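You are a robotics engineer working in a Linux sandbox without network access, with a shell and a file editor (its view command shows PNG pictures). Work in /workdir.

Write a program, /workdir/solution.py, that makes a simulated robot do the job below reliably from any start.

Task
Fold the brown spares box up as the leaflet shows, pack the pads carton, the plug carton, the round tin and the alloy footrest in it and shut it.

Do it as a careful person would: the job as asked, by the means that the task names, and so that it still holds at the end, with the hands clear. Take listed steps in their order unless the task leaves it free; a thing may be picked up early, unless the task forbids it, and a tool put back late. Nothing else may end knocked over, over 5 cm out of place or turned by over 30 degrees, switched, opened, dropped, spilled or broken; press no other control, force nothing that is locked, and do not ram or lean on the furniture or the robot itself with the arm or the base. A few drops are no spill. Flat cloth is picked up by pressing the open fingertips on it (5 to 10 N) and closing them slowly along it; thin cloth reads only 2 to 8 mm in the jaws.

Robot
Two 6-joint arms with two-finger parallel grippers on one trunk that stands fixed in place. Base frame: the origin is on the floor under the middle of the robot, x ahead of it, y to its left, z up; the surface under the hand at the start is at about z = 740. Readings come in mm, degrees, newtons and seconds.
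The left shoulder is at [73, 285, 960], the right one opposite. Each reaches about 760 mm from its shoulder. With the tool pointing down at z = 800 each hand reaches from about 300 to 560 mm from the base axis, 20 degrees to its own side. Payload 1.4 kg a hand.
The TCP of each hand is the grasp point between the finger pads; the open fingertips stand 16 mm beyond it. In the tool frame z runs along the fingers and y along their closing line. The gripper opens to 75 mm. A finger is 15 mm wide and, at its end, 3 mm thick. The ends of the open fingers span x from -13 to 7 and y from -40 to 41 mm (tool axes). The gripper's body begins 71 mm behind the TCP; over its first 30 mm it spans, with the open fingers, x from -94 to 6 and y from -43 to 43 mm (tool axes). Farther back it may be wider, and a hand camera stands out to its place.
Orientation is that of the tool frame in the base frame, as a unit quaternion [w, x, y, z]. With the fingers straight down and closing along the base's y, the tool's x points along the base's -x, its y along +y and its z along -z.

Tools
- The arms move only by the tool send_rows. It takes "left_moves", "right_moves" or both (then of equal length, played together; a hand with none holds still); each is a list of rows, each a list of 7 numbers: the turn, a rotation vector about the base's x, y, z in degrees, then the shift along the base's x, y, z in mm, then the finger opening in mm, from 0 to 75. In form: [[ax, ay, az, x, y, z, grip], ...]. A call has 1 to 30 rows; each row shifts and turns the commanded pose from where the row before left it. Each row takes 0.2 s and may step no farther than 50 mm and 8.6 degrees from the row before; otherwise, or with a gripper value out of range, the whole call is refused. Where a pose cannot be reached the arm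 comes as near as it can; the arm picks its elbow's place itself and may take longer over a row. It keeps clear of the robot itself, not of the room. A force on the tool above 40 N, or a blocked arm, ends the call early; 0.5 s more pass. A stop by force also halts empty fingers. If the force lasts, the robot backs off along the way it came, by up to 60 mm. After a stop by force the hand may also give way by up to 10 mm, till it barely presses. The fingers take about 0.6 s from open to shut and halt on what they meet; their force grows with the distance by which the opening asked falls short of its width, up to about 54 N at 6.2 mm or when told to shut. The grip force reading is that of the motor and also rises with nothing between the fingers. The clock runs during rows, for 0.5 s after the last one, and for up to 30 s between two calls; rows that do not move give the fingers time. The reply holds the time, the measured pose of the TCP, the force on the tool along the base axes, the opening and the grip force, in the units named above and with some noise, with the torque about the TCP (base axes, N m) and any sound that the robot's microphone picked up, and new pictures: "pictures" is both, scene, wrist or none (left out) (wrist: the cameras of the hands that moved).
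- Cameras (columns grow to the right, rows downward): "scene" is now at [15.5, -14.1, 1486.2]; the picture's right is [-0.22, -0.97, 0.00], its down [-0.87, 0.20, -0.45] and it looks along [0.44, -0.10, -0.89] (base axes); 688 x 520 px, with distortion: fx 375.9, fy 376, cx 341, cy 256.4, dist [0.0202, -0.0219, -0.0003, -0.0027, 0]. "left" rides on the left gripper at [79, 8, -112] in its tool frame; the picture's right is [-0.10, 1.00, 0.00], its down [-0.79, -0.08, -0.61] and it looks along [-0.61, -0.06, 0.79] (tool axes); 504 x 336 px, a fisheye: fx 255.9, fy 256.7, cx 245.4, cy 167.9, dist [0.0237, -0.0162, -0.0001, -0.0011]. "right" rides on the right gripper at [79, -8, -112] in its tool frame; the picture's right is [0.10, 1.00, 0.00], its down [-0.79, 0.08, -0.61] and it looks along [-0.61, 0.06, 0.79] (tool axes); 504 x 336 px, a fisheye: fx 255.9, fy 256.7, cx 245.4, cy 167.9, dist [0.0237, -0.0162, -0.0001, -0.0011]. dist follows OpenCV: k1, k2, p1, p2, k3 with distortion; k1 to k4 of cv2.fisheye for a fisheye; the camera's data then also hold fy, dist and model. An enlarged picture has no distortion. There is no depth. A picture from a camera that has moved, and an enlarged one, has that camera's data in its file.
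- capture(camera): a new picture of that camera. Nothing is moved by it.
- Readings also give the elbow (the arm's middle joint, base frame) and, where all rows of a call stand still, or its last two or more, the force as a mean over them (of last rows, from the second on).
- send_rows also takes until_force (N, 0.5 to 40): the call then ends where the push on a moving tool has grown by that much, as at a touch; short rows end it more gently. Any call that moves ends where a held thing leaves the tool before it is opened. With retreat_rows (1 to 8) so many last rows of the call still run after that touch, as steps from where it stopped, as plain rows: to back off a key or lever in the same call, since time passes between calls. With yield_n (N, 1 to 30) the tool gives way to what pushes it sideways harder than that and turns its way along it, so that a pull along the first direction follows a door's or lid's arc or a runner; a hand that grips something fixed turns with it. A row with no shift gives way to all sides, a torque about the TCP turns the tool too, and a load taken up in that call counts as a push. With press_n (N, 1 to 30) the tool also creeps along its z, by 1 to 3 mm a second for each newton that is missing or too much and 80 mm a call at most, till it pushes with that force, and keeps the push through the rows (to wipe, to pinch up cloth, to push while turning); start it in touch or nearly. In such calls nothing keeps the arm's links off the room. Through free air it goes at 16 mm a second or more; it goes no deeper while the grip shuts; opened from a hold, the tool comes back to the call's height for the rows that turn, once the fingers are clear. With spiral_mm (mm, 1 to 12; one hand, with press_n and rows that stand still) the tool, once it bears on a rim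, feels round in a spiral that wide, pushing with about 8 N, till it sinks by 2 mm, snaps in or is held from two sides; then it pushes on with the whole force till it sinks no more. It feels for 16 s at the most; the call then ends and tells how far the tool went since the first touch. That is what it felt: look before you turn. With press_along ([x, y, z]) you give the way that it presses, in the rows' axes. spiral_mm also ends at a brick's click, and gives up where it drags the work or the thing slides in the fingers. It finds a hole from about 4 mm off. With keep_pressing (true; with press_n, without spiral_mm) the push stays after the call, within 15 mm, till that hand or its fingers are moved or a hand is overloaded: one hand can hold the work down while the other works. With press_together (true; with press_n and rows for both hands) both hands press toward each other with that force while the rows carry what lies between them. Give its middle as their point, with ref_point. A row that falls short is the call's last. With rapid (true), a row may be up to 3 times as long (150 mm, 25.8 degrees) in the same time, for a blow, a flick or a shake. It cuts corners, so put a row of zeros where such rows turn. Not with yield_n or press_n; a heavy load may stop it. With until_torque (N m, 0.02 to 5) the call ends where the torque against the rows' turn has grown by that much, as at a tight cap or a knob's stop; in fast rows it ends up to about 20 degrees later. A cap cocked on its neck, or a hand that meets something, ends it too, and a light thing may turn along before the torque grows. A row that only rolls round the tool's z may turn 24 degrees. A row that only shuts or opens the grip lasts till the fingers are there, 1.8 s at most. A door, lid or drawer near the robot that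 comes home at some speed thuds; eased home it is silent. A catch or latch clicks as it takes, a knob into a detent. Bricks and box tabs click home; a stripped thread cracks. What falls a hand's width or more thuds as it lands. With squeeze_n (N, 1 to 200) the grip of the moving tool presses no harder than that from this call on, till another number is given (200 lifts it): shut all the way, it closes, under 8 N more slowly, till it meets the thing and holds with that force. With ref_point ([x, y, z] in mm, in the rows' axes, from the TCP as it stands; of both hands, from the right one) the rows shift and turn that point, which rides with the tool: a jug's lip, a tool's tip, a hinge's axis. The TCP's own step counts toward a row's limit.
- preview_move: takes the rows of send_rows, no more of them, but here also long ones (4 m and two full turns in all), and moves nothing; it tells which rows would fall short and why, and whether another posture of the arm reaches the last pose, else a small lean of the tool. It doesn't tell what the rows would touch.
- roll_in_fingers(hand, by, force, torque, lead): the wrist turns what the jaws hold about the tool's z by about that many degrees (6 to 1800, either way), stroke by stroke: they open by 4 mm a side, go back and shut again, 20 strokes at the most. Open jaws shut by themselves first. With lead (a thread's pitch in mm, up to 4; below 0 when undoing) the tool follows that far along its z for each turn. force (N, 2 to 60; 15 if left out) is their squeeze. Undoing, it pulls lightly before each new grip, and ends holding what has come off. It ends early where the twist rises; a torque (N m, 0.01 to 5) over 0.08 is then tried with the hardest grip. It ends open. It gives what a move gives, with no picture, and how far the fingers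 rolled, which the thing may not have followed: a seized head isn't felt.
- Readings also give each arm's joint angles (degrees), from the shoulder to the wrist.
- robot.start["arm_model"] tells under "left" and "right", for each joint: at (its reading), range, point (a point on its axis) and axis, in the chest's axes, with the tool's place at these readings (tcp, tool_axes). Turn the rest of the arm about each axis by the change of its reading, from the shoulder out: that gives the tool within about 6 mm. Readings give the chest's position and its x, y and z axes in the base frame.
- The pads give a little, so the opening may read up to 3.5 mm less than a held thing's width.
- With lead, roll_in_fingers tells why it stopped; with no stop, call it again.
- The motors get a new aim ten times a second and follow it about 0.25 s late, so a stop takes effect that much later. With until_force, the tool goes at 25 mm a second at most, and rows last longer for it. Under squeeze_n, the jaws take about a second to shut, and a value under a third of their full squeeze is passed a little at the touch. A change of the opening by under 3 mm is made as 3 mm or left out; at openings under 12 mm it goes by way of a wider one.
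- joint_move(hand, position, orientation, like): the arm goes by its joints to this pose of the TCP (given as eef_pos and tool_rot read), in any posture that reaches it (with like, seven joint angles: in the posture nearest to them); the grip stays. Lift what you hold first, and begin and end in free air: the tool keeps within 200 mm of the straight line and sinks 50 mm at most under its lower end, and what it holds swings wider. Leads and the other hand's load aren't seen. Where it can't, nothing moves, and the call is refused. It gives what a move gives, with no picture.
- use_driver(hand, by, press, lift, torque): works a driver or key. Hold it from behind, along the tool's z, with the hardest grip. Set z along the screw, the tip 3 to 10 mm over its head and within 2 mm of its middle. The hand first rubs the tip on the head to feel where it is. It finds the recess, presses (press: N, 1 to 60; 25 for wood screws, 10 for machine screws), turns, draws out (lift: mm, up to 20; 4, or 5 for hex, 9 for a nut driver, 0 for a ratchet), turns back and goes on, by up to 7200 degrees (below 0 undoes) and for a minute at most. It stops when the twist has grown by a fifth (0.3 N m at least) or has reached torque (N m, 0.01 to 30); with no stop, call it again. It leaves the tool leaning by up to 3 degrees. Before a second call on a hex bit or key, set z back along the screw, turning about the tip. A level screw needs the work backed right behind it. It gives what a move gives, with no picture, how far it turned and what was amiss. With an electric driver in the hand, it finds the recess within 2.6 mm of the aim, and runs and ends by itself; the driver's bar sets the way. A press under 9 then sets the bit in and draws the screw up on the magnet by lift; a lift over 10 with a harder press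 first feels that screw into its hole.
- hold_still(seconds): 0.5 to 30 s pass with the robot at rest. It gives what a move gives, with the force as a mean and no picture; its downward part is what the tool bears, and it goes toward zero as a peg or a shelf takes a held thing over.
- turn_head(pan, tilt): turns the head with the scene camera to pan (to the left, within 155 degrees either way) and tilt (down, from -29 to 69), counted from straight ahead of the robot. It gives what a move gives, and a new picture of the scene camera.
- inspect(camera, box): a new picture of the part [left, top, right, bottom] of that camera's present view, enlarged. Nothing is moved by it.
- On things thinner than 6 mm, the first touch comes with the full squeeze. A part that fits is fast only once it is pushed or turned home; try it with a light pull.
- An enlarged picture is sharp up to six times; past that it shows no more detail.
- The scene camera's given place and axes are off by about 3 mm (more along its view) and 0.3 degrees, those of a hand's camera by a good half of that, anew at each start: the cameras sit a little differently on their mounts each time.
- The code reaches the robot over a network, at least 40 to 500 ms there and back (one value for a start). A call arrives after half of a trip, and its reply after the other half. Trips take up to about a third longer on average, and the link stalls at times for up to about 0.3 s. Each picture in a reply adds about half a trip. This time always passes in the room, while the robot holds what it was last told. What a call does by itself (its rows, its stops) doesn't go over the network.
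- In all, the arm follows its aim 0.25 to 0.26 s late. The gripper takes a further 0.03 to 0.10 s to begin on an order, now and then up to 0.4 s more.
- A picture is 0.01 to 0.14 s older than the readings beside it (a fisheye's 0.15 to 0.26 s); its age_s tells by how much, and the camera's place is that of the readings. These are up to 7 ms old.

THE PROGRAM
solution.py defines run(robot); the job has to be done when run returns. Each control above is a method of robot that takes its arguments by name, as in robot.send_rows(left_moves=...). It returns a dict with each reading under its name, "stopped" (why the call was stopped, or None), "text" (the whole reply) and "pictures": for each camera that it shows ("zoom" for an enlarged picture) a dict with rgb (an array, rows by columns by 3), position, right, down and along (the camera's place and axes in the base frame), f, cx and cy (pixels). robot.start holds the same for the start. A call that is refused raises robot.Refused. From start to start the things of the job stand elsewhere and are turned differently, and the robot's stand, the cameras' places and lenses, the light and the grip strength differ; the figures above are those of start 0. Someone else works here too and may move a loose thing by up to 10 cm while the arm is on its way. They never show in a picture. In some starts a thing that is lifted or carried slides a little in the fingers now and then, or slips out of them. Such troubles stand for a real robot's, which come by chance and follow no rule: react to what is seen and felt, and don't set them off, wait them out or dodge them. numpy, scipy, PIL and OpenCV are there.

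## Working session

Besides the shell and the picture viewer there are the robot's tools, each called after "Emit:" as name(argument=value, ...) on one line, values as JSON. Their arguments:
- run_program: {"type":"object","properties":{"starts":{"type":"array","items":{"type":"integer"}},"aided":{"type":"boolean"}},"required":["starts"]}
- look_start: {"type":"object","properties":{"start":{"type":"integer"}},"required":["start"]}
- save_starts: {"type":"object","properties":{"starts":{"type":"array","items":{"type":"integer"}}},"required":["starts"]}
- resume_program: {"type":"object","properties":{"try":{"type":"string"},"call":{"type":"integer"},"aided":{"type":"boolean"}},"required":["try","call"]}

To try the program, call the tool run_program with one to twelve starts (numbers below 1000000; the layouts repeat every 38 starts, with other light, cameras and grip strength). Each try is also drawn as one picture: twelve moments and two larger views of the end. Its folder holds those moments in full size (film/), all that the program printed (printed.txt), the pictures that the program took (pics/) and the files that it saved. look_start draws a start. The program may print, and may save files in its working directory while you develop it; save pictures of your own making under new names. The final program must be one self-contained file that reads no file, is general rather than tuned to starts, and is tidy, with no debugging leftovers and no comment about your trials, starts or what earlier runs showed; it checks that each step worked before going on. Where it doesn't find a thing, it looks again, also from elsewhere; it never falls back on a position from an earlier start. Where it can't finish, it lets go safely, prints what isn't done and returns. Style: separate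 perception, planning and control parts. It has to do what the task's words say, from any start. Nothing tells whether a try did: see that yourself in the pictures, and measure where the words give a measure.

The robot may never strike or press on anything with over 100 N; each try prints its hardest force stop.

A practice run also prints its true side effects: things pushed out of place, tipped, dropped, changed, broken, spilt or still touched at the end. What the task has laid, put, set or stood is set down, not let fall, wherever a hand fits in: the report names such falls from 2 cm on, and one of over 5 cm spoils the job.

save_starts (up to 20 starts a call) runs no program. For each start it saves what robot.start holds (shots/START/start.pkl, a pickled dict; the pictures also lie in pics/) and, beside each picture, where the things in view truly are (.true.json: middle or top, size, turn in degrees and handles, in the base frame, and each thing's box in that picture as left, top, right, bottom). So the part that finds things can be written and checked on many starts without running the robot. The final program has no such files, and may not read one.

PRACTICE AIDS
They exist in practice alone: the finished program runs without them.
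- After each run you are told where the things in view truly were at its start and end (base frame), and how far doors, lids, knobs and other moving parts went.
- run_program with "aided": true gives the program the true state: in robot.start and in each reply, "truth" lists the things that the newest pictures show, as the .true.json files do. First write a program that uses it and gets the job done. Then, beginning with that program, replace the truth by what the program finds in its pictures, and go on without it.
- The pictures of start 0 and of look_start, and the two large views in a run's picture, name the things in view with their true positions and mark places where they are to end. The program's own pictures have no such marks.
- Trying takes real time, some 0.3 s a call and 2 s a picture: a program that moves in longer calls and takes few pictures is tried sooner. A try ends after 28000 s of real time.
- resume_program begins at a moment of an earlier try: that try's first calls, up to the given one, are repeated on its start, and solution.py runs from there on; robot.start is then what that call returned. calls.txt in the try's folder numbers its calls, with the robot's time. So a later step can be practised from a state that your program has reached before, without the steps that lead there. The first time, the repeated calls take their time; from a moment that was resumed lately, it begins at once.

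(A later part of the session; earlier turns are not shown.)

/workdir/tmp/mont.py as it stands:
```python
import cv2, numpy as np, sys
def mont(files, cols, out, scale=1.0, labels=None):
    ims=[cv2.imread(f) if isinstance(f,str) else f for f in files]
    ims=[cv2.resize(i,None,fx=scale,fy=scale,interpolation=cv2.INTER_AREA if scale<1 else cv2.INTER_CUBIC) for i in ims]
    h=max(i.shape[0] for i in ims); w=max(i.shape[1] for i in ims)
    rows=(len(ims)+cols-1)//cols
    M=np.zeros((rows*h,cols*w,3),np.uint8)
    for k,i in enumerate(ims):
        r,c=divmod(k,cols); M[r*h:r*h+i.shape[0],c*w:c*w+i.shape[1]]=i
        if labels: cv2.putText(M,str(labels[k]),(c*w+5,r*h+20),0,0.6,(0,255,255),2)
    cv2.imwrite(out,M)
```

```bash
cd /workdir; cat lib/f_plan.py lib/g_hands.py exp/common.py exp/e3.py exp/e4.py exp/e6.py tmp/build.sh
```

```text
# ======================================================================
# Planning: hand poses and paths, worked out from the box as it is seen
# ======================================================================

TIP = vec(1.5, 0, 16)


def hand(yaw, lean, tip, at=TIP):
    """A tool pose with its point at on tip; lean: the direction that the fingers point to, and how far from down."""
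    rot = turn(vec(sind(lean[0]), -cosd(lean[0]), 0), lean[1]) @ turn(Z, yaw) @ DOWN
    return frame(rot, vec(*tip) - rot @ at)


def raised(pose, height):
    return frame(pos=Z * height) @ pose


def drawn_back(pose, length):
    return pose @ frame(pos=-Z * length)


def free_way(arm, target, grip, obstacles, speed):
    """Samples that take the arm to the target clear of the obstacles, over the top where need be."""
    def room(q):
        hulls = arm.hulls(arm.error.true_pose(q, np.zeros(6)), max(grip, arm.grip))
        return min(clearance(hulls, obstacles, 25.0), min(hull[:, 2].min() for hull in hulls[:5]) - TABLE_Z)

    needed = min(room(arm.goal_q), room(arm.joints_for(target)[0]), 25.0) - 3
    best = None
    for height in (0, 120, 190, 260, 330):
        lifted = [raised(pose, TABLE_Z + height - pose[2, 3]) for pose in (arm.goal, target)
                  if pose[2, 3] < TABLE_Z + height - 10]
        samples = arm.swing([pose for pose in lifted if arm.margin(pose) > 0] + [target], grip, speed)
        least = min(room(q) for q, _, _ in samples)
        if least >= needed:
            return samples
        if best is None or least > best[0]:
            best = least, samples
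    if best[0] <= 0 < needed:
        raise Failure("the %s arm finds no free way" % arm.name)
    return best[1]


class Straddle:
    """The jaws across a crease whose inner panel lies on the bench: u runs outward from the crease, z up from the
    bench, and lean tips the hand inward. sense is 1 if the tool's +y finger is the outer one."""

    def __init__(self, box, name, along, sense, tilt=0.0):
        panel = PANELS[name]
        side = np.cross(Z, panel.outward)
        place = frame(np.c_[panel.outward, side, Z], panel.hinge * (1, 1, 0) + np.abs(side) * along)
        self.frame = box.frames()[panel.parent] @ place
        self.depth = min(panel.depth, 50.9) if name == "inner" else panel.depth
        self.angle, self.sense, self.tilt = box[name], sense, tilt

    def pose(self, lean, u, z, at):
        rot = turn(Y, -lean) @ turn(Z, -90 * self.sense) @ DOWN @ turn(Y, self.tilt)
        return self.frame @ frame(rot, vec(u, 0, z) - rot @ at)

    def heel(self, opening):
        """The inner fingertip's outer corner, in the tool frame."""
        return TIP - Y * self.sense * (opening / 2 + 3)

    def standing(self, lean, inset, opening, press=0.0, height=CARD, at=None):
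        """The inner fingertip on the inner panel, its heel inset from the crease."""
        heel = self.heel(opening)
        return Step(self.pose(lean, -inset, height, heel), opening, -Z * press, heel if at is None else at)

    def pinching(self, lean, radius, press=0.0, grip=None, wait=0.0):
        """The fingertips on the panel's faces, radius from the crease."""
        pose = self.pose(lean, -radius * sind(lean), CARD / 2 + radius * cosd(lean), TIP)
        return Step(pose, grip, -Z * press, wait=wait)

    def leans(self, arm):
        """The least and the greatest lean that the arm reaches."""
        span = []
        for way in (range(0, -24, -2), range(0, 64, 2)):
            last = None
            for lean in way:
                if min(arm.margin(self.pinching(lean, 25).pose), arm.margin(self.standing(lean, 15, 50).pose)) < 2:
                    break
                last = lean
            span.append(last)
        return span

    @property
    def edge(self):
        return self.depth * cosd(self.angle) + CARD / 2 * sind(self.angle)

    def entry(self, height, gap=5.0, lean=-7.0, press=0.0):
        """The open jaws over the panel, the outer finger's tip at this height and gap beyond the edge."""
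        opening = min(75.0, self.edge + 32)
        tip = TIP + Y * self.sense * opening / 2
        return Step(self.pose(lean, self.edge + gap, height, tip), opening, -Z * press, tip)

    def stroke(self, top, press):
        """Bring the outer finger against the panel's edge, set the inner one down and tip the hand over it to the
        lean top. The jaws keep closing: the inner fingertip slides to the crease, and its friction sets the squeeze."""
        opening = self.entry(0).grip
        inset = opening + 3 - self.edge
        steps = [self.entry(4), self.entry(0, press=2), self.entry(0, -4, press=2)]
        heel = self.heel(opening)
        steps += [Step(self.pose(-2.7, -inset - 4, CARD, heel), opening, -Z * press, heel * (1, 0.5, 1))]
        for _ in range(2):
            opening, inset = opening - 3.2, inset - 2.0
            heel = self.heel(opening)
            steps.append(Step(self.pose(-2.7, -inset - 4, CARD, heel), opening, -Z * press, heel * (1, 0.6, 1)))
        steps.append(Step(steps[-1].pose, opening, steps[-1].push))
        overlap = self.depth * sind(self.angle + 2.7)
        for lean in np.linspace(-2.7, top, int(np.ceil((top + 2.7) / 5.9)) + 1)[1:]:
            inset = max(4.5, inset - 3)
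            rise = min(overlap + inset * sind(lean), 0.9 * self.depth)
            span = np.sqrt(self.depth ** 2 - rise ** 2) + inset * cosd(lean) - 3
            opening = max(span - 8, min(span - 2.5, opening - 3.1))
            steps.append(self.standing(lean, inset + 4, span, press))
            steps[-1].grip = opening
        return steps

    def let_go(self, lean, opening):
        wide = min(75.0, max(opening + 12, self.depth + 14))
        return [self.standing(lean, 10, opening, 10), self.standing(lean, 10, wide, 6), self.standing(lean, 10, wide, 6),
                self.standing(lean, 10, wide), self.standing(lean - 6, 8, wide, height=15),
                self.standing(15, 15, wide, height=65), self.viewpoint(wide)]

    def viewpoint(self, opening):
        return self.standing(5, 75, opening, height=75)


# ======================================================================
# The job: moving about, looking and shifting the box
# ======================================================================

PARK = {"left": frame(DOWN, (250, 520, 1000)), "right": frame(DOWN, (250, -480, 1000))}
SURVEY = {"left": ((-20, (0, 15), (20, 120, 110)), (-80, (-90, 30), (-20, 20, 80)),
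                   (30, (0, 10), (-40, 200, 80)), (-90, (0, 25), (-120, 60, 70))),
          "right": ((40, (40, 20), (-30, -80, 110)), (90, (0, 30), (-120, 0, 70)),
                    (90, (90, 35), (0, -60, 80)), (0, (60, 25), (-40, -140, 80)))}


class Worker:
    """The robot at the bench: what all steps of the job share."""

    def __init__(self, robot):
        self.rig = Rig(robot)
        self.eyes = Eyes(self.rig)
        self.left, self.right = self.rig.arms

    @property
    def box(self):
        return self.eyes.box

    def obstacles(self, arm):
        other = self.rig.other(arm)
        return other.hulls(other.pose, other.opening) + (self.box.slabs() if self.box else [])

    def travel(self, arm, pose, grip=None, speed=200.0):
        samples = free_way(arm, pose, arm.grip if grip is None else grip, self.obstacles(arm), speed)
        if self.rig.play({arm: samples}, free=True):
            raise Failure("the %s arm was stopped on its way" % arm.name)

    def park(self, arm):
        self.travel(arm, PARK[arm.name])

    def look(self, arm, **folds):
        ok = self.eyes.look(arm, **folds)
        seen(self.eyes, arm, ok, folds)  # dev
        return ok

    def find_box(self):
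        self.rig.move_both({arm: [PARK[arm.name]] for arm in self.rig.arms}, speed=220)
        box, _ = find_blank(self.eyes.scene(self.rig.take(self.rig.robot.turn_head(pan=12, tilt=62))))
        self.eyes.level_on(box)

    def survey(self, arm):
        """Learn the arm's pose error from several views of the blank."""
        for yaw, lean, tip in SURVEY[arm.name]:
            pose = self.box.pose @ hand(yaw, lean, tip)
            if arm.margin(pose) > 2:
                self.travel(arm, pose)
                self.look(arm)

    def drag(self, x, y):
        """Slide the flat blank under the left fingertips."""
        arm, shift = self.left, vec(x - self.box["x"], y - self.box["y"], 0)
        if np.linalg.norm(shift) < 12:
            return
        start = self.box.pose @ hand(-60, (0, 0), (-30, 30, CARD))
        end = frame(pos=shift) @ start
        self.travel(arm, raised(start, 25), 75)
        push = 12 * (0.5 * unit(shift) - Z)
        self.rig.move(arm, raised(start, 3), Step(start, push=-Z * 12), Step(start, push=push), Step(end, push=push),
                      Step(end, push=push, wait=0.4), Step(end, push=-Z * 12), end, raised(end, 70), speed=80)
        tell(self.rig, "dragged")  # dev
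        self.eyes.box = self.box.changed(x=x, y=y)
        self.eyes.touched(10, 3)
        self.look(arm)


# ---------------------------------------------------------------- development helpers
import json, time
np.set_printoptions(linewidth=220, suppress=True, precision=1)
LOGF = open('log.txt', 'w')
SHORT = {'left side':'near','right side':'far','left front ear':'near_front','right front ear':'far_front','left back ear':'near_back','right back ear':'far_back','front wall':'front','wall top':'top','inner wall':'inner','back wall':'back','lid':'lid','lid flap':'flap','left lid wing':'near_wing','right lid wing':'far_wing'}
def log(*a):
    LOGF.write(' '.join(str(x) for x in a) + '\n'); LOGF.flush()
def truth_of(reply):
    t = reply.get('truth') or []
    if isinstance(t, dict): t = t.get('things', [])
    out = {}
    for x in t:
        n = x['name']
        if n == 'brown spares box': out['box'] = (*x['centre'], x['yaw'], x['tilt'])
        elif n[17:] in SHORT and abs(x['now']) > 1.9: out[SHORT[n[17:]]] = x['now']
    return out
LAST = {}
def tell(rig, tag, arm=None, ref=None, at=(1.5, 0, 16)):
    s = f"[{rig.reply.get('t')}] {tag}"
    if arm is not None:
        ref = inverse(ref) if ref is not None else np.eye(4)
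        tip = apply(ref @ arm.pose, at)
        s += f" {arm.name[0]} g {arm.opening} gF {rig.reply.get(arm.name + '_finger_force'):.0f} tip {tip.round()} off {(tip - apply(ref @ arm.goal, at)).round()} rot {rotvec(arm.pose[:3, :3] @ arm.goal[:3, :3].T).round()} F {arm.force.round()}"
    T = truth_of(rig.reply); now = {k: T.get(k, 0) for k in list(T) + list(LAST)} if T else {}
    new = {k: v for k, v in now.items() if np.abs(np.subtract(v, LAST.get(k, 0))).max() > 1.01}; LAST.update(new)
    text = rig.reply.get('text') or ''; k = text.lower().find('sound')
    log(s.replace('. ', ' ').replace('.]', ']').replace('  ', ' '), '|', ' '.join(f'{k}={v:.0f}' if k != 'box' else '(%d %d %d %d %d)' % v for k, v in new.items()), rig.reply.get('stopped') or '', text[k:k + 80].split('\n')[0] if k >= 0 else '')
def seen(eyes, arm, ok, names=()):
    b = eyes.box; T = truth_of(eyes.rig.reply)
    log('   look', arm.name[0], ok, 'n', eyes.fit.count, 'sup %.2f' % eyes.fit.support, 'miss', getattr(arm.error, 'miss', np.zeros(1)).round(), 'box %.0f %.0f %.1f' % (b['x'], b['y'], b['yaw']), ' '.join('%s %.0f(%.0f)' % (k, b[k], T.get(k, 0)) for k in names))

import pickle, base64, io, zlib, os
class Counted:
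    def __init__(self, robot, calls=0): self._r, self.calls, self.start, self.Refused = robot, calls, robot.start, robot.Refused
    def __getattr__(self, name):
        f = getattr(self._r, name)
        def g(*a, **k):
            self.calls += 1
            return f(*a, **k)
        return g
def _flat(o, seen):
    if isinstance(o, Counted): return ('@robot',)
    if type(o).__name__ in ('function', 'Fit'): return None
    if isinstance(o, np.ndarray): return None if o.size > 50000 else o
    if globals().get(type(o).__name__) is type(o):
        if id(o) in seen: return ('@ref', id(o))
        seen.add(id(o)); return ('@obj', id(o), type(o).__name__, _flat(o.__dict__, seen))
    if isinstance(o, dict): return {k: _flat(v, seen) for k, v in o.items()}
    if isinstance(o, (list, tuple)): return type(o)(_flat(v, seen) for v in o)
    return o
def _unflat(o, seen, robot):
    if isinstance(o, tuple) and o and isinstance(o[0], str) and o[0][:1] == '@':
        if o[0] == '@robot': return robot
        if o[0] == '@ref': return seen[o[1]]
        x = seen[o[1]] = object.__new__(globals()[o[2]]); x.__dict__.update(_unflat(o[3], seen, robot)); return x
    if isinstance(o, dict): return {k: _unflat(v, seen, robot) for k, v in o.items()}
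    if isinstance(o, (list, tuple)): return type(o)(_unflat(v, seen, robot) for v in o)
    return o
def checkpoint(name, job):
    robot = job.rig.robot
    open(f'ck_{name}_{robot.calls}.pkl', 'wb').write(pickle.dumps((robot.calls, _flat(job, set())))); log('CHECKPOINT', name, robot.calls)
def restore(robot):
    robot = Counted(robot)
    robot.calls, job = pickle.loads(zlib.decompress(base64.b64decode(CK)))
    job = _unflat(job, {}, robot)
    job.rig.take(robot.capture(camera='scene'))
    return job
CK = None
DEPTH = dict(near=52.9, far=52.9, near_wing=44.6, far_wing=44.6, flap=44.0)
def crease(box, name, along):
    """frame on the crease: x outward, z up, origin at the bench's level"""
    p = PANELS[name]; side = np.cross(Z, p.outward)
    return box.frames()[p.parent] @ frame(np.c_[p.outward, side, Z], p.hinge * (1, 1, 0) + np.abs(side) * along)
def jaw(C, sense, lean, u, z, at):
    """sense: +1 if the tool's +y finger is the outer one; lean: inward"""
    rot = turn(Y, -lean) @ turn(Z, -90 * sense) @ DOWN
    return C @ frame(rot, vec(u, 0, z) - rot @ vec(*at))
def lever(rig, eyes, a, name, along, sense, phis, squeeze=5, press=12, inset=14):
    d = DEPTH[name]; g = d + inset + 6
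    tip = lambda g: vec(1.5, -sense * (g / 2 + 3), 16)
    C = crease(eyes.box, name, along)
    rig.move(a, Step(jaw(C, sense, -2.7, -inset - 3, 60, tip(g)), g), jaw(C, sense, -2.7, -inset - 3, 25, tip(g))); 
    look(eyes, a); C = crease(eyes.box, name, along); cb = type('B', (), dict(pose=C))
    rig.move(a, jaw(C, sense, -2.7, -inset - 3, 10, tip(g)), speed=60); tell(rig, 'above', a, cb, tip(g))
    rig.move(a, jaw(C, sense, -2.7, -inset - 3, 4, tip(g)), Step(jaw(C, sense, -2.7, -inset - 3, 3, tip(g)), push=-Z * press), speed=40); tell(rig, 'down', a, cb, tip(g))
    g = d + inset
    P = Step(jaw(C, sense, -2.7, -inset - 3, 3, tip(g)), 0, push=-Z * press)
    rig.move(a, P, P, P, squeeze_n=squeeze); tell(rig, 'shut', a, cb, tip(a.opening))
    rig.take(rig.robot.hold_still(seconds=1)); tell(rig, 'wait', a, cb, tip(a.opening))
    inset = np.clip(a.opening - d, 0, 22); last = -2.7
    for phi in phis:
        steps = []
        for p in np.linspace(last, phi, int(np.ceil((phi - last) / 4)) + 1)[1:]:
            g = inset * cosd(p) + np.sqrt(d * d - (inset * sind(p)) ** 2)
            steps.append(Step(jaw(C, sense, p, -inset - 3, 3, tip(g)), push=-Z * press, at=tip(g)))
        last = phi
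        rig.move(a, *steps, speed=100); tell(rig, f'phi {phi}', a, cb, tip(a.opening))
        if phi == 12: rig.robot.inspect(camera=a.name, box=[245 + 60 * sense - 40, 95, 245 + 60 * sense + 40, 155])
        if a.opening < d - 6: break
    P = Step(jaw(C, sense, last, -inset - 3, 3, tip(75)), 75, push=-Z * 6, at=tip(75))
    rig.move(a, P, P); tell(rig, 'open', a, cb, tip(75))
    rig.move(a, jaw(C, sense, last, -inset - 3, 5, tip(75)), jaw(C, sense, last, -inset - 3, 25, tip(75)), jaw(C, sense, 0, -inset - 3, 70, tip(75))); tell(rig, 'up')
    eyes.box = eyes.box.changed(**{name: truth_of(rig.reply).get(name, 0)}); eyes.touched()
def run(robot):
    robot = Counted(robot)
    rig, eyes, box = restore(robot)
    L, R = rig.arms
    rig.take(robot.capture(camera='scene'))
    lever(rig, eyes, L, 'far', 20, 1, (2, 7, 12, 16, 20, 24, 28, 32, 38, 45), squeeze=12, press=22)
    lever(rig, eyes, L, 'far', 20, 1, (2, 12.1, 20, 28, 36, 45, 55), squeeze=7, press=18)
    rig.take(robot.hold_still(seconds=5)); tell(rig, 'later')
    checkpoint('lifted', robot, rig, eyes, box)
DEPTH = dict(near=52.9, far=52.9, near_wing=44.6, far_wing=44.6, flap=44.0)
def crease(box, name, along):
    """frame on the crease: x outward, z up, origin at the bench's level"""
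    p = PANELS[name]; side = np.cross(Z, p.outward)
    return box.frames()[p.parent] @ frame(np.c_[p.outward, side, Z], p.hinge * (1, 1, 0) + np.abs(side) * along)
def jaw(C, sense, lean, u, z, at):
    """sense: +1 if the tool's +y finger is the outer one; lean: inward"""
    rot = turn(Y, -lean) @ turn(Z, -90 * sense) @ DOWN
    return C @ frame(rot, vec(u, 0, z) - rot @ vec(*at))
def lever(rig, eyes, a, name, along, sense, phis, squeeze=5, press=12, inset=14):
    d = DEPTH[name]; g = d + inset + 6
    tip = lambda g: vec(1.5, -sense * (g / 2 + 3), 16)
    C = crease(eyes.box, name, along)
    rig.move(a, Step(jaw(C, sense, -2.7, -inset - 3, 60, tip(g)), g), jaw(C, sense, -2.7, -inset - 3, 25, tip(g))); 
    look(eyes, a); C = crease(eyes.box, name, along); cb = type('B', (), dict(pose=C))
    rig.move(a, jaw(C, sense, -2.7, -inset - 3, 10, tip(g)), speed=60); tell(rig, 'above', a, cb, tip(g))
    rig.move(a, jaw(C, sense, -2.7, -inset - 3, 4, tip(g)), Step(jaw(C, sense, -2.7, -inset - 3, 3, tip(g)), push=-Z * press), speed=40); tell(rig, 'down', a, cb, tip(g))
    g = d + inset
    P = Step(jaw(C, sense, -2.7, -inset - 3, 3, tip(g)), 0, push=-Z * press)
    rig.move(a, P, P, P, squeeze_n=squeeze); tell(rig, 'shut', a, cb, tip(a.opening))
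    rig.take(rig.robot.hold_still(seconds=1)); tell(rig, 'wait', a, cb, tip(a.opening))
    inset = np.clip(a.opening - d, 0, 22); last = -2.7
    for phi in phis:
        steps = []
        for p in np.linspace(last, phi, int(np.ceil((phi - last) / 4)) + 1)[1:]:
            g = inset * cosd(p) + np.sqrt(d * d - (inset * sind(p)) ** 2)
            steps.append(Step(jaw(C, sense, p, -inset - 3, 3, tip(g)), push=-Z * press, at=tip(g)))
        last = phi
        rig.move(a, *steps, speed=100); tell(rig, f'phi {phi}', a, cb, tip(a.opening))
        if phi == 12: rig.robot.inspect(camera=a.name, box=[245 + 60 * sense - 40, 95, 245 + 60 * sense + 40, 155])
        if a.opening < d - 6: break
    P = Step(jaw(C, sense, last, -inset - 3, 3, tip(75)), 75, push=-Z * 6, at=tip(75))
    rig.move(a, P, P); tell(rig, 'open', a, cb, tip(75))
    rig.move(a, jaw(C, sense, last, -inset - 3, 5, tip(75)), jaw(C, sense, last, -inset - 3, 25, tip(75)), jaw(C, sense, 0, -inset - 3, 70, tip(75))); tell(rig, 'up')
    eyes.box = eyes.box.changed(**{name: truth_of(rig.reply).get(name, 0)}); eyes.touched()
def run(robot):
    robot = Counted(robot)
    rig, eyes, box = restore(robot)
    a, R = rig.arms
    rig.take(robot.capture(camera='scene'))
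    eyes.box = eyes.box.changed(far=28.7)
    C = crease(eyes.box, 'far', 30); cb = type('B', (), dict(pose=C)); sense = 1
    tip = lambda g: vec(1.5, -sense * (g / 2 + 3), 16)
    I = lambda lean, g, u=-8, z=3, press=0, grip=None: Step(jaw(C, sense, lean, u, z, tip(g)), grip, push=-Z * press, at=tip(g))
    rig.move(a, I(5, 70, z=70, grip=70), I(5, 70, z=40)); look(eyes, a, far=5); C = crease(eyes.box, 'far', 30); cb.pose = C
    rig.move(a, I(0, 70, z=8), I(0, 70, press=10), speed=60); tell(rig, 'down', a, cb, tip(70))
    rig.move(a, I(0, 60, press=12, grip=0), I(0, 52, press=12), I(0, 50, press=12), I(0, 50, press=12), squeeze_n=10); tell(rig, 'shut', a, cb, tip(a.opening))
    g = a.opening
    rig.move(a, I(45, g, press=14), speed=100); tell(rig, 'lever', a, cb, tip(a.opening))
    rig.move(a, I(5, g, press=12), speed=100); tell(rig, 'back', a, cb, tip(a.opening))
    rig.move(a, I(0, 60, press=8, grip=60), I(0, 60, press=8)); tell(rig, 'open', a, cb, tip(a.opening))
    def M(lean, press=5, grip=None, r=6): return Step(jaw(C, sense, lean, -r * sind(lean), 1.4 + r * cosd(lean), (1.5, 0, 16)), grip, push=-Z * press)
    for over, wait in ((45, 0), (45, 15), (62, 0), (68, 0)):
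        g0 = a.opening
        rig.move(a, *[I(-3, g, u=-6, z=4, press=2, grip=g) for g in np.linspace(g0, 20, 4)], M(-3, 0, 8, 10), M(-3, 0, 8, 10), M(-3, 0, 8, 20), M(-3, 0, 0, 20), M(-3, 0, 0, 20), M(-3, 0, 0, 20), squeeze_n=200); tell(rig, 'pinched', a, cb)
        rig.move(a, M(20, 8, r=20), M(over - 15, 8, r=20), M(over, 8, r=20), speed=100); tell(rig, f'over {over}', a, cb)
        if wait: rig.take(robot.hold_still(seconds=wait)); tell(rig, 'waited', a, cb)
        if over > 65: robot.inspect(camera=a.name, box=[60, 0, 440, 280])
        rig.move(a, M(20, 4, r=20), M(-3, 0, r=20), speed=100); tell(rig, f'back', a, cb)
        rig.move(a, *[I(-3, g, u=-6, z=12, grip=g) for g in (20, 40, 40)]); tell(rig, 'open', a, cb, tip(a.opening))
    checkpoint('over', robot, rig, eyes, box)
def lever(job, name, along, sense, top, press, squeeze):
    a, rig = job.left, job.rig
    S = Straddle(job.box, name, along, sense); top = min(top, S.leans(a)[1])
    rig.move(a, S.entry(45), S.entry(12), speed=120)
    steps = S.stroke(top, press)
    rig.move(a, *steps[:7], speed=60, squeeze_n=squeeze); tell(rig, f'{name} shut {steps[6].grip:.0f}', a, S.frame, S.heel(a.opening))
    rig.move(a, *steps[7:], speed=150); tell(rig, f'   lever {top} {steps[-1].grip:.1f}', a, S.frame, S.heel(a.opening))
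    rig.move(a, *S.let_go(top, a.opening), squeeze_n=200)
    job.eyes.touched(5, 2)
    job.look(a, **{name: (0, 50)})
def run(robot):
    job = Worker(Counted(robot)); job.find_box(); job.survey(job.left); job.drag(375, 150)
    for name, along, sense, press, squeeze in (('far', 20, 1, 19, 30), ('near', 20, -1, 19, 200), ('far_wing', 235, 1, 19, 200), ('near_wing', 235, -1, 15, 30), ('flap', 0, 1, 19, 30)):
        job.travel(job.left, Straddle(job.box, name, along, sense).entry(45).pose, 75); job.look(job.left)
        lever(job, name, along, sense, 50, press, squeeze)
#!/bin/bash
# usage: build.sh experiment.py [checkpoint.pkl]
cd /workdir; cat lib/[a-h]_*.py exp/common.py $1 > solution.py
if [ -n "$2" ]; then python3 -c "
import base64,zlib,sys
print('CK =',repr(base64.b64encode(zlib.compress(open('$2','rb').read())).decode()))" >> solution.py; fi
python3 -m py_compile solution.py
```

```bash
cd /workdir; cat tmp/dev.py tmp/viz.py tmp/search2.py tmp/pics.py tmp/fake.py; ls runs/022_start7 runs/022_start7/pics
```

```text
import sys,glob,json,pickle,os
sys.path.insert(0,'/workdir/tmp')
from mont import mont
for f in sorted(glob.glob('/workdir/lib/[a-f]_*.py')): exec(compile(open(f).read(),f,'exec'))
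def loadview(base):
    c=json.load(open(base+'.json')); c['rgb']=cv2.imread(base+'.png')[...,::-1].copy(); return View(c)
def startof(s): return pickle.load(open(f'/workdir/shots/{s%38}/start.pkl','rb'))
def truthof(s):
    T={}
    for c in ('scene','left','right'):
        for t in json.load(open(f'/workdir/shots/{s%38}/pics/000_{c}.true.json'))['things']: T[t['name']]=t
    return T
def draw(view,box,cam=None,fit=None,k=1.0,col=(0,255,0)):
    im=cv2.resize(view.rgb[...,::-1].copy(),None,fx=k,fy=k,interpolation=cv2.INTER_CUBIC)
    fr=box.frames()
    for n,p in PANELS.items():
        o=p.outline; pts=np.concatenate([np.linspace(a,b,8) for a,b in zip(o,np.roll(o,-1,0))])
        uv=(view.project(apply(fr[n],np.c_[pts,np.full(len(pts),CARD)]),cam)+0.5)*k-0.5
        cv2.polylines(im,[np.round(np.clip(uv,-5e3,5e3)*8).astype(np.int32)],True,col,1,cv2.LINE_AA,3)
    if fit is not None and fit.count:
        for p,g in zip(fit.pixels,fit.good): cv2.circle(im,tuple(int(x) for x in (p+0.5)*k),1,(255,255,0) if g else (0,0,255),-1)
    return im
import sys; sys.path.insert(0,'/workdir/tmp')
from dev import *
np.set_printoptions(linewidth=200,suppress=True,precision=1)
ST=startof(31); L,R=Arm('left',ST),Arm('right',ST)
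NAMES=['f-','f+','body','wrist','cam','upper','fore','motors']
def worst(a,b,an=NAMES,bn=NAMES):
    return min((round(gap(p,q)),n,m) for p,n in zip(a,an) for q,m in zip(b,bn))
def slabs(box):
    fr=box.frames()
    return {n:apply(fr[n],np.array([(x,y,z) for x,y in p.outline for z in (0,CARD)])) for n,p in PANELS.items()}
def picture(box,groups,views=((0,90),(0,0),(90,0)),size=420,scale=0.7,centre=None):
    ims=[]; centre=box.pose[:3,3]+(0,0,60) if centre is None else centre
    for az,el in views:
        Rm=turn(Z,az)@turn(Y,el); fwd,right,down=Rm[:,0],-Rm[:,1],-Rm[:,2]
        im=np.full((size,size,3),40,np.uint8); faces=[]
        for hulls,col in [(list(slabs(box).values()),(100,150,190))]+list(zip(groups,[(200,120,120),(120,200,120),(120,120,220)])):
            for h in hulls:
                ch=ConvexHull(h)
                for s,e in zip(ch.simplices,ch.equations):
                    if e[:3]@fwd<-1e-6: faces.append((h[s].mean(0)@fwd,h[s],np.array(col)*(0.55+0.45*abs(e[:3]@unit(-fwd+0.5*right-0.6*down)))))
        for _,p,c in sorted(faces,key=lambda f:-f[0]):
            uv=np.c_[(p-centre)@right,(p-centre)@down]*scale+size/2
            cv2.fillConvexPoly(im,np.round(uv*8).astype(np.int32),tuple(map(int,c)),cv2.LINE_AA,3)
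        ims.append(im)
    return ims
import sys; sys.path.insert(0,'/workdir/tmp')
from viz import *
import itertools
for a in (L,R): a.error.mean[:]=0
def mar(a,P):
    q,m=a.kin.solve(P); w=apply(P,(-44,0,-60))
    return min(m,(w[0]-232)/2)
def sweep(S,lean=-8):
    tip=TIP+Y*S.sense*37.5; out=[]
    for th,r in ((0,S.depth),(60,S.depth-8),(120,S.depth-12),(165,S.depth-12)):
        out.append(S.pose(lean,r*cosd(th),r*sind(th)+1,tip))
    return out
def low(P,g): return min(apply(P,h)[:,2].min() for h in hand_parts(g)[2:])
def search(box,name,centre,hx):
    res=[]
    for pa,ha in ((L,R),(R,L)):
        pushers=[]
        for sense,tilt,al in itertools.product((1,-1),(-35,-20,0,20,35),(25,)):
            S=Straddle(box,name,centre+al*pa.side,sense,tilt); Ps=sweep(S)
            m=min(mar(pa,P) for P in Ps)
            if m>3 and low(Ps[0],75)>755: pushers.append((sense,tilt,m,[pa.hulls(P,75) for P in Ps]))
        holders=[]
        for yaw,d,l in itertools.product((0,45,90,135,180,-45,-90,-135),(30,60,90,120),(25,40,55)):
            P=box.pose@hand(yaw,(-d*ha.side,l),(hx,centre+25*ha.side,CARD))
            m=mar(ha,P)
            if m>3 and low(P,0)>760: holders.append((yaw,d,l,m,ha.hulls(P,0)))
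        for p in pushers:
            for h in holders:
                c=60
                for H in p[3]:
                    c=min(c,clearance(H[2:],h[4],c),clearance(H[:2],h[4][2:],c))
                    if c<10: break
                if c>=10: res.append((round(c),pa.name[0],'sense',p[0],'tilt',p[1],'m',round(p[2]),'| hold yaw',h[0],'dir',h[1],'lean',h[2],'m',round(h[3])))
    res.sort(key=lambda r:-min(r[0],4*r[7]+10,4*r[-1]+10))
    print(name,box['x'],box['y'],len(res))
    for arm in 'lr':
        for r in [r for r in res if r[1]==arm][:3]: print('   ',*r)
if __name__=='__main__':
  for y in (60,):
    search(Box(375,y,0),'near',0,-25); search(Box(375,y,0),'far',0,25)
  for y in (-60,-120):
    search(Box(375,y,0),'near_wing',225,-25); search(Box(375,y,0),'far_wing',225,25)
import sys,glob; sys.path.insert(0,'/workdir/tmp')
from mont import mont
import cv2,numpy as np
run=glob.glob(f'/workdir/runs/{int(sys.argv[1].split("_")[0]):03d}_*{sys.argv[1].partition("_")[2]}')[0]; pat=sys.argv[2].split(','); cols=int(sys.argv[3]) if len(sys.argv)>3 else 3; w=int(sys.argv[4]) if len(sys.argv)>4 else 440
fs=sorted({f for p in pat for f in glob.glob(f'{run}/pics/*{p}*.png')})
ims=[]
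for f in fs:
    i=cv2.imread(f); i=(255*(i/255.)**0.8).astype(np.uint8); ims.append(cv2.resize(i,None,fx=w/i.shape[1],fy=w/i.shape[1],interpolation=cv2.INTER_AREA))
mont(ims,cols,'/workdir/tmp/o.png',labels=[f.split('/')[-1][:-4] for f in fs]); print(len(fs))
"""dry run of solution.py against an ideal robot that shows a drawn flat blank: catches plain bugs and reach failures"""
import sys,pickle,os,numpy as np,cv2
sys.path.insert(0,'/workdir/tmp')
os.makedirs('/tmp/dry',exist_ok=True); os.chdir('/tmp/dry')
S={}; exec(compile(open('/workdir/solution.py').read(),'solution.py','exec'),S)
import json
from scipy.spatial.transform import Rotation
class Fake:
    class Refused(Exception): pass
    def __init__(s,n,box=None):
        s.start=pickle.load(open(f'/workdir/shots/{n}/start.pkl','rb'))
        T=[t for t in json.load(open(f'/workdir/shots/{n}/pics/000_scene.true.json'))['things'] if t['name']=='brown spares box'][0]
        s.box=box or S['Box'](*T['centre'][:2],T['yaw']); s.t=0; s.calls=0; s.pics=0
        s.pose={h:S['read_pose'](s.start,h) for h in ('left','right')}; s.open={h:75. for h in s.pose}
        s.mount={h:S['inverse'](s.pose[h])@S['View'](s.start['pictures'][h]).given for h in s.pose}
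        s.scene=dict(s.start['pictures']['scene'])
    def reply(s,**pics):
        r=dict(t=round(s.t,1),stopped=None,text='',pictures=pics); s.calls+=1; s.pics+=len(pics)
        for h,T in s.pose.items():
            x,y,z,w=Rotation.from_matrix(T[:3,:3]).as_quat()
            r.update({h+'_eef_pos':T[:3,3].tolist(),h+'_tool_rot':[w,x,y,z],h+'_opening':s.open[h],h+'_ft_force':[0,0,0],h+'_finger_force':0})
        return r
    def render(s,c):
        c=dict(c); c['rgb']=np.full(c['rgb'].shape,60,np.uint8); v=S['View'](c); fr=s.box.frames()
        for n,p in S['PANELS'].items():
            o=p.outline; pts=np.concatenate([np.linspace(a,b,8) for a,b in zip(o,np.roll(o,-1,0))])
            uv=v.project(S['apply'](fr[n],np.c_[pts,np.full(len(pts),2.8)]))
            cv2.fillPoly(c['rgb'],[np.round(np.clip(uv,-4e3,4e3)*8).astype(np.int32)],(170,135,95),cv2.LINE_8,3)
        return c
    def cam(s,camera):
        if camera=='scene': return s.scene
        T=s.pose[camera]@s.mount[camera]
        return dict(s.start['pictures'][camera],position=T[:3,3],right=T[:3,0],down=T[:3,1],along=T[:3,2])
    def capture(s,camera): s.t+=.5; return s.reply(**{camera:s.render(s.cam(camera))})
    def turn_head(s,pan,tilt):
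        R=S['turn'](S['Z'],pan)@S['turn'](S['Y'],tilt); s.scene.update(right=-R[:,1],down=-R[:,2],along=R[:,0]); return s.capture('scene')
    def inspect(s,camera,box):
        c=dict(s.cam(camera)); k=min(688/(box[2]-box[0]),516/(box[3]-box[1])); s.t+=.5
        c.update(f=c['f']*k,cx=344-k*((box[0]+box[2])/2-c['cx']),cy=258-k*((box[1]+box[3])/2-c['cy']),rgb=np.zeros((516,688,3)))
        for x in ('fy','dist','model'): c.pop(x)
        return s.reply(zoom=s.render(c))
    def send_rows(s,left_moves=None,right_moves=None,**k):
        for h,rows in (('left',left_moves),('right',right_moves)):
            if not rows: continue
            assert len(rows)<=30; n=len(rows)
            for r in rows:
                assert np.linalg.norm(r[:3])<=8.6 and np.linalg.norm(r[3:6])<=50 and 0<=r[6]<=75,r
                s.pose[h]=S['frame'](S['turn'](r[:3])@s.pose[h][:3,:3],s.pose[h][:3,3]+r[3:6]); s.open[h]=r[6]
        s.t+=.2*n+.8; return s.reply()
    def hold_still(s,seconds): s.t+=seconds; return s.reply()
if __name__=='__main__':
    f=Fake(int(sys.argv[1])); S['FRICTION_LAG'][:]=0
    S['run'](f); print('dry run ended: t',round(f.t),'calls',f.calls,'pics',f.pics)
runs/022_start7:
calls.txt
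film
film.png
log.txt
pics
printed.txt
solution.py

runs/022_start7/pics:
000_left.json
000_left.png
000_right.json
000_right.png
000_scene.json
000_scene.png
002_scene.json
002_scene.png
003_zoom.json
003_zoom.png
005_left.json
005_left.png
008_left.json
008_left.png
011_left.json
011_left.png
014_left.json
014_left.png
018_left.json
018_left.png
020_left.json
020_left.png
027_left.json
027_left.png
030_left.json
030_left.png
037_left.json
037_left.png
039_left.json
039_left.png
046_left.json
046_left.png
049_left.json
049_left.png
056_left.json
056_left.png
058_left.json
058_left.png
066_left.json
066_left.png
```

View /workdir/start0/pics/000_scene.png

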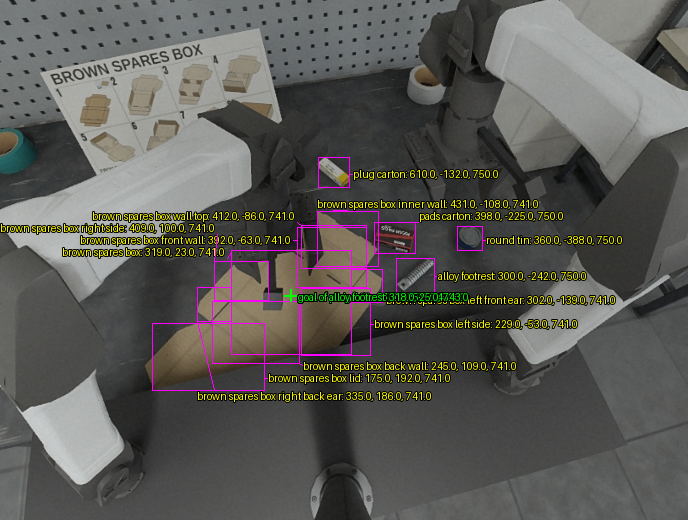

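```bash
cd /workdir; cat runs/008_start31/log.txt 2>/dev/null | head -60; ls runs/008_start31; cat runs/008_start31/printed.txt | head -60; cat exp/e1.py exp/e2.py; cat runs/018_start31/log.txt | head -70
```

```text
box 434.92213733573186 84.35546861177434 -2.8640124369027156
cal left True [ 5.8  0.4  0.3 -0.7 -2.7  2.9]
cal left True [-3.8  2.5  0.3  0.1 -0.1 -0.7]
cal left True [-3.2 -0.7  2.   0.3  0.4  0.9]
cal left True [ 0.8 -0.1  2.7  0.  -0.1 -0.4]
cal right True [ 5.3  3.8 -7.   0.3  2.3 -1.2]
cal right True [ 4.3 -3.1 -0.2 -0.5 -0.4  0.5]
cal right True [-0.2 -2.1 -0.7  0.3  0.9  0.3]
cal right True [-0.1 -0.2 -1.   0.  -0.2 -0.7]
[47.3] hold l tip [  7.7 106.2   7.3] off [-3.4  1.5  2.8] F [-3.3  3.3 20.4] open 59.8 {'box': (432.0, 77.0, 741.0, -3.0, 0)} 
[53.2] above r tip [-117.5  -27.9   19.4] off [1.6 0.6 0.9] F [ 0.6 -0.1 -2.5] open 75.1 {'box': (432.0, 77.0, 741.0, -3.0, 0)} 
[54.4] down r tip [-119.4  -28.8    6. ] off [-2.4 -0.3 -1. ] F [-1.8 -3.1  5.4] open 74.9 {'box': (432.0, 77.0, 741.0, -3.0, 0)} 
[56.1] in r tip [-102.2  -34.1    6.8] off [ 4.9 -5.6 -0.2] F [-7.5 -6.3  0.6] open 75.1 {'box': (434.0, 77.0, 742.0, -2.0, 0)} 
[57.8] arc 6 r tip [-101.1  -34.2   13.2] off [ 6.2 -5.7 -0.2] F [-2.4  0.5 -5.5] open 75.1 {'box': (435.0, 76.0, 744.0, -2.0, 2), 'back': 1.8, 'near': 2.0, 'far_back': 1.8, 'near_back': 1.6} 
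[58.8] arc 14 r tip [-100.9  -34.3   17.4] off [ 5.1 -5.8 -3.4] F [-1.7  1.7 -4. ] open 75.1 {'box': (435.0, 76.0, 747.0, -2.0, 3), 'back': 3.4, 'near': 3.2, 'far_back': 3.3, 'near_back': 3.0} 
[None] pic {'box': (435.0, 76.0, 747.0, -2.0, 4), 'back': 3.5, 'near': 3.2, 'far_back': 3.4, 'near_back': 3.1} 
[60.6] arc 25 r tip [-86.5 -30.8  32.2] off [16.1 -2.3  1.9] F [-0.3 -0.7 -2.9] open 75.1 {'box': (435.0, 76.0, 742.0, -2.0, 0)} 
[61.8] arc 40 r tip [-80.5 -31.5  38. ] off [14.7 -3.  -4. ] F [-0.5  0.3 -3.9] open 75.1 {'box': (435.0, 76.0, 742.0, -2.0, 0)} 
[63.3] arc 60 r tip [-69.6 -31.2  50.9] off [11.4 -2.7 -2.9] F [-5.9 -8.7  1.3] open 75.1 {'box': (435.0, 76.0, 742.0, -2.0, 0)} 
[None] pic {'box': (435.0, 76.0, 742.0, -2.0, 0)} 
[None] released l tip [  8.7 105.8   6.9] off [-2.3  1.1  2.4] F [-2.7  1.6 21.2] open 59.8 {'box': (435.0, 76.0, 742.0, -2.0, 0)} 
[70.5] above r tip [-121.3  -25.5   33.6] off [2.2 3.  2.8] F [ 2.   6.4 -2. ] open 75.1 {'box': (435.0, 76.0, 742.0, -2.0, 0)} 
[71.7] down r tip [-124.4  -31.5   19.4] off [-2.9 -3.   0.1] F [-2.8 -0.3  7.8] open 74.9 {'box': (435.0, 76.0, 742.0, -2.0, 0)} 
[73.4] in r tip [-103.6  -31.4   20.4] off [ 7.9 -2.9  1.1] F [-5.3 -6.3  1.8] open 75.1 {'box': (436.0, 76.0, 742.0, -2.0, 0)} 
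[75.0] arc 6 r tip [-103.1  -31.2   25. ] off [ 8.6 -2.7 -0.7] F [-0.4 -0.9 -5.4] open 75.1 {'box': (436.0, 76.0, 744.0, -2.0, 1), 'back': 1.4, 'near': 2.1, 'far_back': 1.4, 'near_back': 1.3} 
[76.0] arc 14 r tip [-97.2 -27.6  37.9] off [13.3  0.9  4.9] F [ 0.3  0.6 -3.7] open 75.1 {'box': (436.0, 75.0, 741.0, -2.0, 0), 'near': 1.2, 'far_back': 1.3, 'near_back': 1.3} 
[None] pic {'box': (436.0, 75.0, 741.0, -2.0, 0), 'near': 1.2, 'far_back': 1.3, 'near_back': 1.3} 
[77.8] arc 25 r tip [-91.6 -30.5  45.4] off [15.5 -2.   2.9] F [-1.1  0.4 -4.3] open 75.1 {'box': (436.0, 75.0, 741.0, -2.0, 0), 'near': 1.2, 'far_back': 1.3, 'near_back': 1.3} 
[79.0] arc 40 r tip [-85.7 -32.5  54.1] off [13.9 -4.  -0.1] F [-0.7  0.2 -4.9] open 75.1 {'box': (436.0, 75.0, 741.0, -2.0, 0), 'near': 1.2, 'far_back': 1.3, 'near_back': 1.3} 
[80.4] arc 60 r tip [-76.9 -33.4  60.2] off [ 8.6 -4.9 -5.9] F [-0.8 -0.5 -3.1] open 75.1 {'box': (436.0, 75.0, 741.0, -2.0, 0), 'near': 1.2, 'far_back': 1.3, 'near_back': 1.3} 
[None] pic {'box': (436.0, 75.0, 741.0, -2.0, 0), 'near': 1.2, 'far_back': 1.3, 'near_back': 1.3} 
[None] released l tip [  9.4 105.4   7. ] off [-1.7  0.8  2.5] F [-3.8  2.  21.9] open 59.8 {'box': (436.0, 75.0, 741.0, -2.0, 0), 'near': 1.2, 'far_back': 1.2, 'near_back': 1.3} 
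calls.txt
film
film.png
log.txt
pics
printed.txt
solution.py
def run(robot):
    robot = Counted(robot)
    if CK:
        rig, eyes, box = restore(robot)
    else:
        rig, eyes, box = begin(robot)
        calibrate(rig, eyes, box)
        rig.take(robot.capture(camera='scene'))
        checkpoint('cal', robot, rig, eyes, box)
    L, R = rig.arms; B = box.pose
    H = lambda z: B @ hand(-80, (-85, 35), (-35, 45, z), at=(6, 0, 16))
    rig.move(L, Step(H(25), 60)); rig.settle(L, within=2); rig.move(L, Step(H(3)), Step(H(2), push=(0, 0, -12)), speed=50); tell(rig, 'hold', L, box, (6,0,16))
    at = (6, 37.5, 16)
    f = lambda a, b: B[:3, :3] @ vec(a, 0, b)
    for alpha, Fh in ((10, 5), (3, 7), (25, 7)):
        def P(x, z, al=alpha):
            rot = turn(Y, -al) @ turn(X, 20) @ turn(Z, 90) @ DOWN
            return B @ frame(rot, vec(x, -40, z) - rot @ vec(*at))
        rig.move(R, Step(P(-156, 50), 75), P(-154, 10)); rig.settle(R, within=2); tell(rig, 'above', R, box, at)
        rig.move(R, Step(P(-152, 0.5), push=f(0, -2)), speed=30); tell(rig, 'down', R, box, at)
        rig.move(R, Step(P(-144, 0.5), push=f(0, -2)), Step(P(-144, 0.5), push=f(Fh, -1)), speed=30); tell(rig, 'in', R, box, at)
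        robot.inspect(camera='right', box=[250, 70, 410, 190])
        for th in (4, 8, 14, 22, 32, 45, 60):
            rig.move(R, Step(P(-91.5 - 53 * cosd(th), 1.4 + 53 * sind(th)), push=f(Fh * cosd(th) + 1.5 * sind(th), -Fh * sind(th) + 1.5 * cosd(th))), speed=40); tell(rig, f'arc {th}', R, box, at)
            if th in (8, 32): robot.inspect(camera='right', box=[250, 70, 410, 190])
            if th > 10 and truth_of(rig.reply).get('near', 0) < 2: break
        rig.move(R, P(-160, 70)); tell(rig, 'released', L, box, (6,0,16))
        if truth_of(rig.reply).get('near', 0) > 5: break
    rig.take(robot.hold_still(seconds=3)); tell(rig, 'later')
def run(robot):
    robot = Counted(robot)
    if CK:
        rig, eyes, box = restore(robot)
    else:
        rig, eyes, box = begin(robot)
        calibrate(rig, eyes, box)
        rig.take(robot.capture(camera='scene'))
        checkpoint('cal', robot, rig, eyes, box)
    L, R = rig.arms; B = box.pose
    rig.take(robot.capture(camera='scene'))
    H = lambda z: B @ hand(-60, (-110, 25), (15, 10, z))
    rig.move(L, Step(H(25), 0)); rig.settle(L, within=2); rig.move(L, Step(H(4)), Step(H(3), push=(0, 0, -14)), speed=50); tell(rig, 'hold', L, box)
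    at = (1.5, 37.5, 16)
    f = lambda a, b: B[:3, :3] @ vec(a, 0, b)
    def P(x, z, al=8):
        rot = turn(Y, -al) @ turn(Z, 90) @ DOWN
        pose = B @ frame(rot, vec(x, -25, z) - rot @ vec(*at))
        log('   clear', round(clearance(R.hulls(pose, 75), L.hulls(L.pose, 0))), 'margin', round(R.margin(pose)))
        return pose
    def arc(th, Fh, r=53): return Step(P(-91.5 - r * cosd(th), 1.4 + r * sind(th)), push=f(Fh * cosd(th) + 1.0 * sind(th), -Fh * sind(th) + 1.0 * cosd(th)))
    for Fh in (6, 9):
        rig.move(R, Step(P(-156, 50), 75), P(-154, 10)); rig.settle(R, within=2); tell(rig, 'above', R, box, at)
        rig.move(R, Step(P(-152, 0.5), push=f(0, -2)), speed=30); tell(rig, 'down', R, box, at)
        rig.move(R, Step(P(-144, 0.5), push=f(0, -2)), Step(P(-144, 0.5), push=f(Fh, -1)), speed=30); tell(rig, 'in', R, box, at)
        for th in (8, 20, 35, 50):
            rig.move(R, arc(th - 4, Fh), arc(th, Fh), speed=50); tell(rig, f'arc {th}', R, box, at)
            if th > 10 and truth_of(rig.reply).get('near', 0) < 2: break
        robot.inspect(camera='right', box=[230, 50, 430, 200])
        rig.move(R, P(-150, 70), P(-165, 70)); tell(rig, 'released', L, box)
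        if truth_of(rig.reply).get('near', 0) > 5: break
    rig.take(robot.hold_still(seconds=3)); tell(rig, 'later')
    checkpoint('lifted', robot, rig, eyes, box)
   look l True n 191 sup 0.98 miss [ 5. -0.  0. -1. -3.  3.] box 435 84 -2.9 
   look l True n 172 sup 0.98 miss [-4.  3. -0.  0. -0.  0.] box 435 84 -2.9 
   look l True n 140 sup 1.00 miss [-3.  1.  1.  0.  0.  1.] box 435 84 -2.9 
   look l True n 140 sup 1.00 miss [ 1.  1.  3. -0. -0.  0.] box 435 84 -2.9 
[32.9] dragged | (374 118 741 -6 0)  
   look l True n 140 sup 1.00 miss [-19.  22.  -1.  -0.   0.   2.] box 376 127 -5.3 
CHECKPOINT dragged 14
   look l True n 142 sup 1.00 miss [-1.  0. -1. -0. -0. -0.] box 377 127 -5.2 
[42.1] far shut l g 65.9 gF 9 tip [-16 -0  1] off [ 0 -0 -2] rot [ 0 0 -0] F [-4 1 21] |   
[45.0] lever 36 57.3 l g 47.2 gF 0 tip [-12  1 -2] off [-6 1 -7] rot [ 0 -1 -0] F [-2 -1 18] | (377 117 741 -6 0)  
[49.0] up | (375 118 741 -6 0)  
   look l True n 153 sup 1.00 miss [-1. -0. -1.  0.  0.  0.] box 378 127 -5.6 far 1(0)
[53.4] far shut l g 74.9 gF 0 tip [-23 -1  4] off [0 0 0] rot [0 0 0] F [ 1 -0 2] |  stopped in row 4 (left hand): the force on the tool passed its limit at 40 N (the readings are from after the stop); the commanded pose is now the measured one 
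[58.6] lever 56 55.9 l g 48.1 gF 0 tip [-10 -3  0] off [0 0 0] rot [0 0 0] F [ 1 -2 1] | far=3 stopped in row 19 (left hand): the arm was blocked (hand on something outside); the commanded pose is now the measured one 
[63.0] up | (370 121 741 -6 0)  
   look l True n 133 sup 0.94 miss [ 3.  2.  5. -0. -2.  1.] box 373 130 -6.0 far 12(3)
   look l True n 134 sup 0.97 miss [ 2.  5.  2. -0. -1.  0.] box 373 128 -6.1 
[72.0] near shut l g 69.5 gF 0 tip [-14 -5  4] off [0 0 0] rot [0 0 0] F [-2 1 4] |  stopped in row 7 (left hand): the force on the tool passed its limit at 40 N (the readings are from after the stop); the commanded pose is now the measured one 
[76.7] lever 36 59.8 l g 50.2 gF 0 tip [-7 -3 3] off [ 3 -3 -3] rot [ 1 2 -1] F [-1 -1 18] | near=10  
[80.5] up |   
   look l True n 162 sup 1.00 miss [-0.  1. -0.  0. -1.  0.] box 372 127 -6.3 near 8(10)
[85.7] near shut l g 69.1 gF 6 tip [-16 -3  4] off [0 0 0] rot [0 0 0] F [-0 -0 2] | (365 121 741 -6 0) stopped in row 8 (left hand): the force on the tool passed its limit at 40 N (the readings are from after the stop); the commanded pose is now the measured one 
[89.6] lever 40 56.2 l g 48.4 gF 17 tip [-4 -2 2] off [ 6 -2 -3] rot [ 1 2 -0] F [-1 1 17] | (371 120 741 -6 0) near=54  
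[93.7] up | near=24  
   look l True n 157 sup 0.99 miss [-3.  1. -1.  0. -0. -0.] box 375 127 -5.9 near 22(24)
   look l True n 173 sup 1.00 miss [-0. -1.  1.  1. -0. -0.] box 375 127 -5.8 
[103.5] far_wing shut l g 57.4 gF 7 tip [-16  2  2] off [ 2 2 -0] rot [0 0 0] F [-6 0 25] |   
[106.4] lever 36 48.8 l g 40.7 gF 0 tip [-13  4 -2] off [-6 4 -7] rot [ 1 -1 1] F [-4 -1 20] | far_wing=16  
[110.3] up |   
   look l True n 162 sup 0.92 miss [ 2. -2. -1.  0.  0. -1.] box 376 128 -5.4 far_wing 1(16)
[117.1] far_wing shut l g 56.3 gF 9 tip [-16 -0  1] off [ 1 -0 -2] rot [ 0 0 -0] F [-1 -2 25] | (374 120 742 -6 0)  
[121.5] lever 56 44.1 l g 35.5 gF 3 tip [-3 -1 5] off [0 0 0] rot [0 0 0] F [-0 0 -1] | (371 119 742 -5 0) far_wing=81 stopped in row 15 (left hand): the arm was blocked (hand on something outside); the commanded pose is now the measured one 
[125.9] up | (368 118 742 -4 0) far_wing=41  
   look l True n 174 sup 1.00 miss [12. -4. -1.  0. -0. -2.] box 371 127 -3.5 far_wing 39(41)
   look l True n 141 sup 0.99 miss [-2. -2. -1. -0.  0.  0.] box 372 128 -3.6 
[135.9] near_wing shut l g 60.8 gF 6 tip [-16  1 -0] off [ 4 1 -3] rot [-0 1 0] F [-4 -4 29] |   
[138.7] lever 36 51.1 l g 42.1 gF 0 tip [-15  1  2] off [-6 1 -3] rot [-0 1 -0] F [ 1 -1 17] | near_wing=9  
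[142.4] up | (365 120 742 -3 0)  
   look l True n 149 sup 0.96 miss [ 6. -0. -1. -0.  0. -1.] box 369 130 -2.8 near_wing 1(9)
[148.6] near_wing shut l g 61.9 gF 9 tip [-17  1 -0] off [ 3 1 -3] rot [-0 1 1] F [-3 -3 26] |   
[151.9] lever 44 49.2 l g 40.7 gF 0 tip [-13  1  2] off [-2 1 -4] rot [-0 2 -0] F [ 0 -2 15] | near_wing=21  
[155.7] up | (357 121 742 -4 0)  
   look l True n 143 sup 0.90 miss [ 6. -2.  0.  0.  0.  1.] box 361 131 -3.4 near_wing 2(21)
   look l True n 137 sup 0.95 miss [ 0.  3.  0. -0. -0. -0.] box 361 130 -3.4 
[166.5] flap shut l g 57.1 gF 17 tip [-15  6  2] off [ 4 6 -1] rot [-0 1 0] F [ 1 1 27] | (357 125 742 -4 0)  
[169.4] lever 36 48.4 l g 41.6 gF 4 tip [-5 5 -0] off [ 2 5 -5] rot [1 0 0] F [-0 -3 28] | (357 121 742 -4 0) flap=41  
[173.8] up | (357 118 741 -4 0) flap=18  
   look l True n 140 sup 0.94 miss [ 5.  2. -3. -0. -0. -0.] box 358 127 -3.2 flap 23(18)
[180.3] flap shut l g 56.3 gF 16 tip [-17  2  1] off [ 3 2 -1] rot [-0 -0 0] F [ 3 2 23] | (357 123 742 -4 0)  
[184.4] lever 56 36.4 l g 34.4 gF 14 tip [-6 2 2] off [ 2 2 -1] rot [ 1 0 -0] F [ 0 -1 22] | (357 119 742 -4 0) flap=84  
[189.5] up | (356 115 741 -4 0) flap=42  
   look l True n 155 sup 0.97 miss [-3.  4. -1. -0. -1.  0.] box 360 124 -3.4 flap 42(42)
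CHECKPOINT levered 74
```

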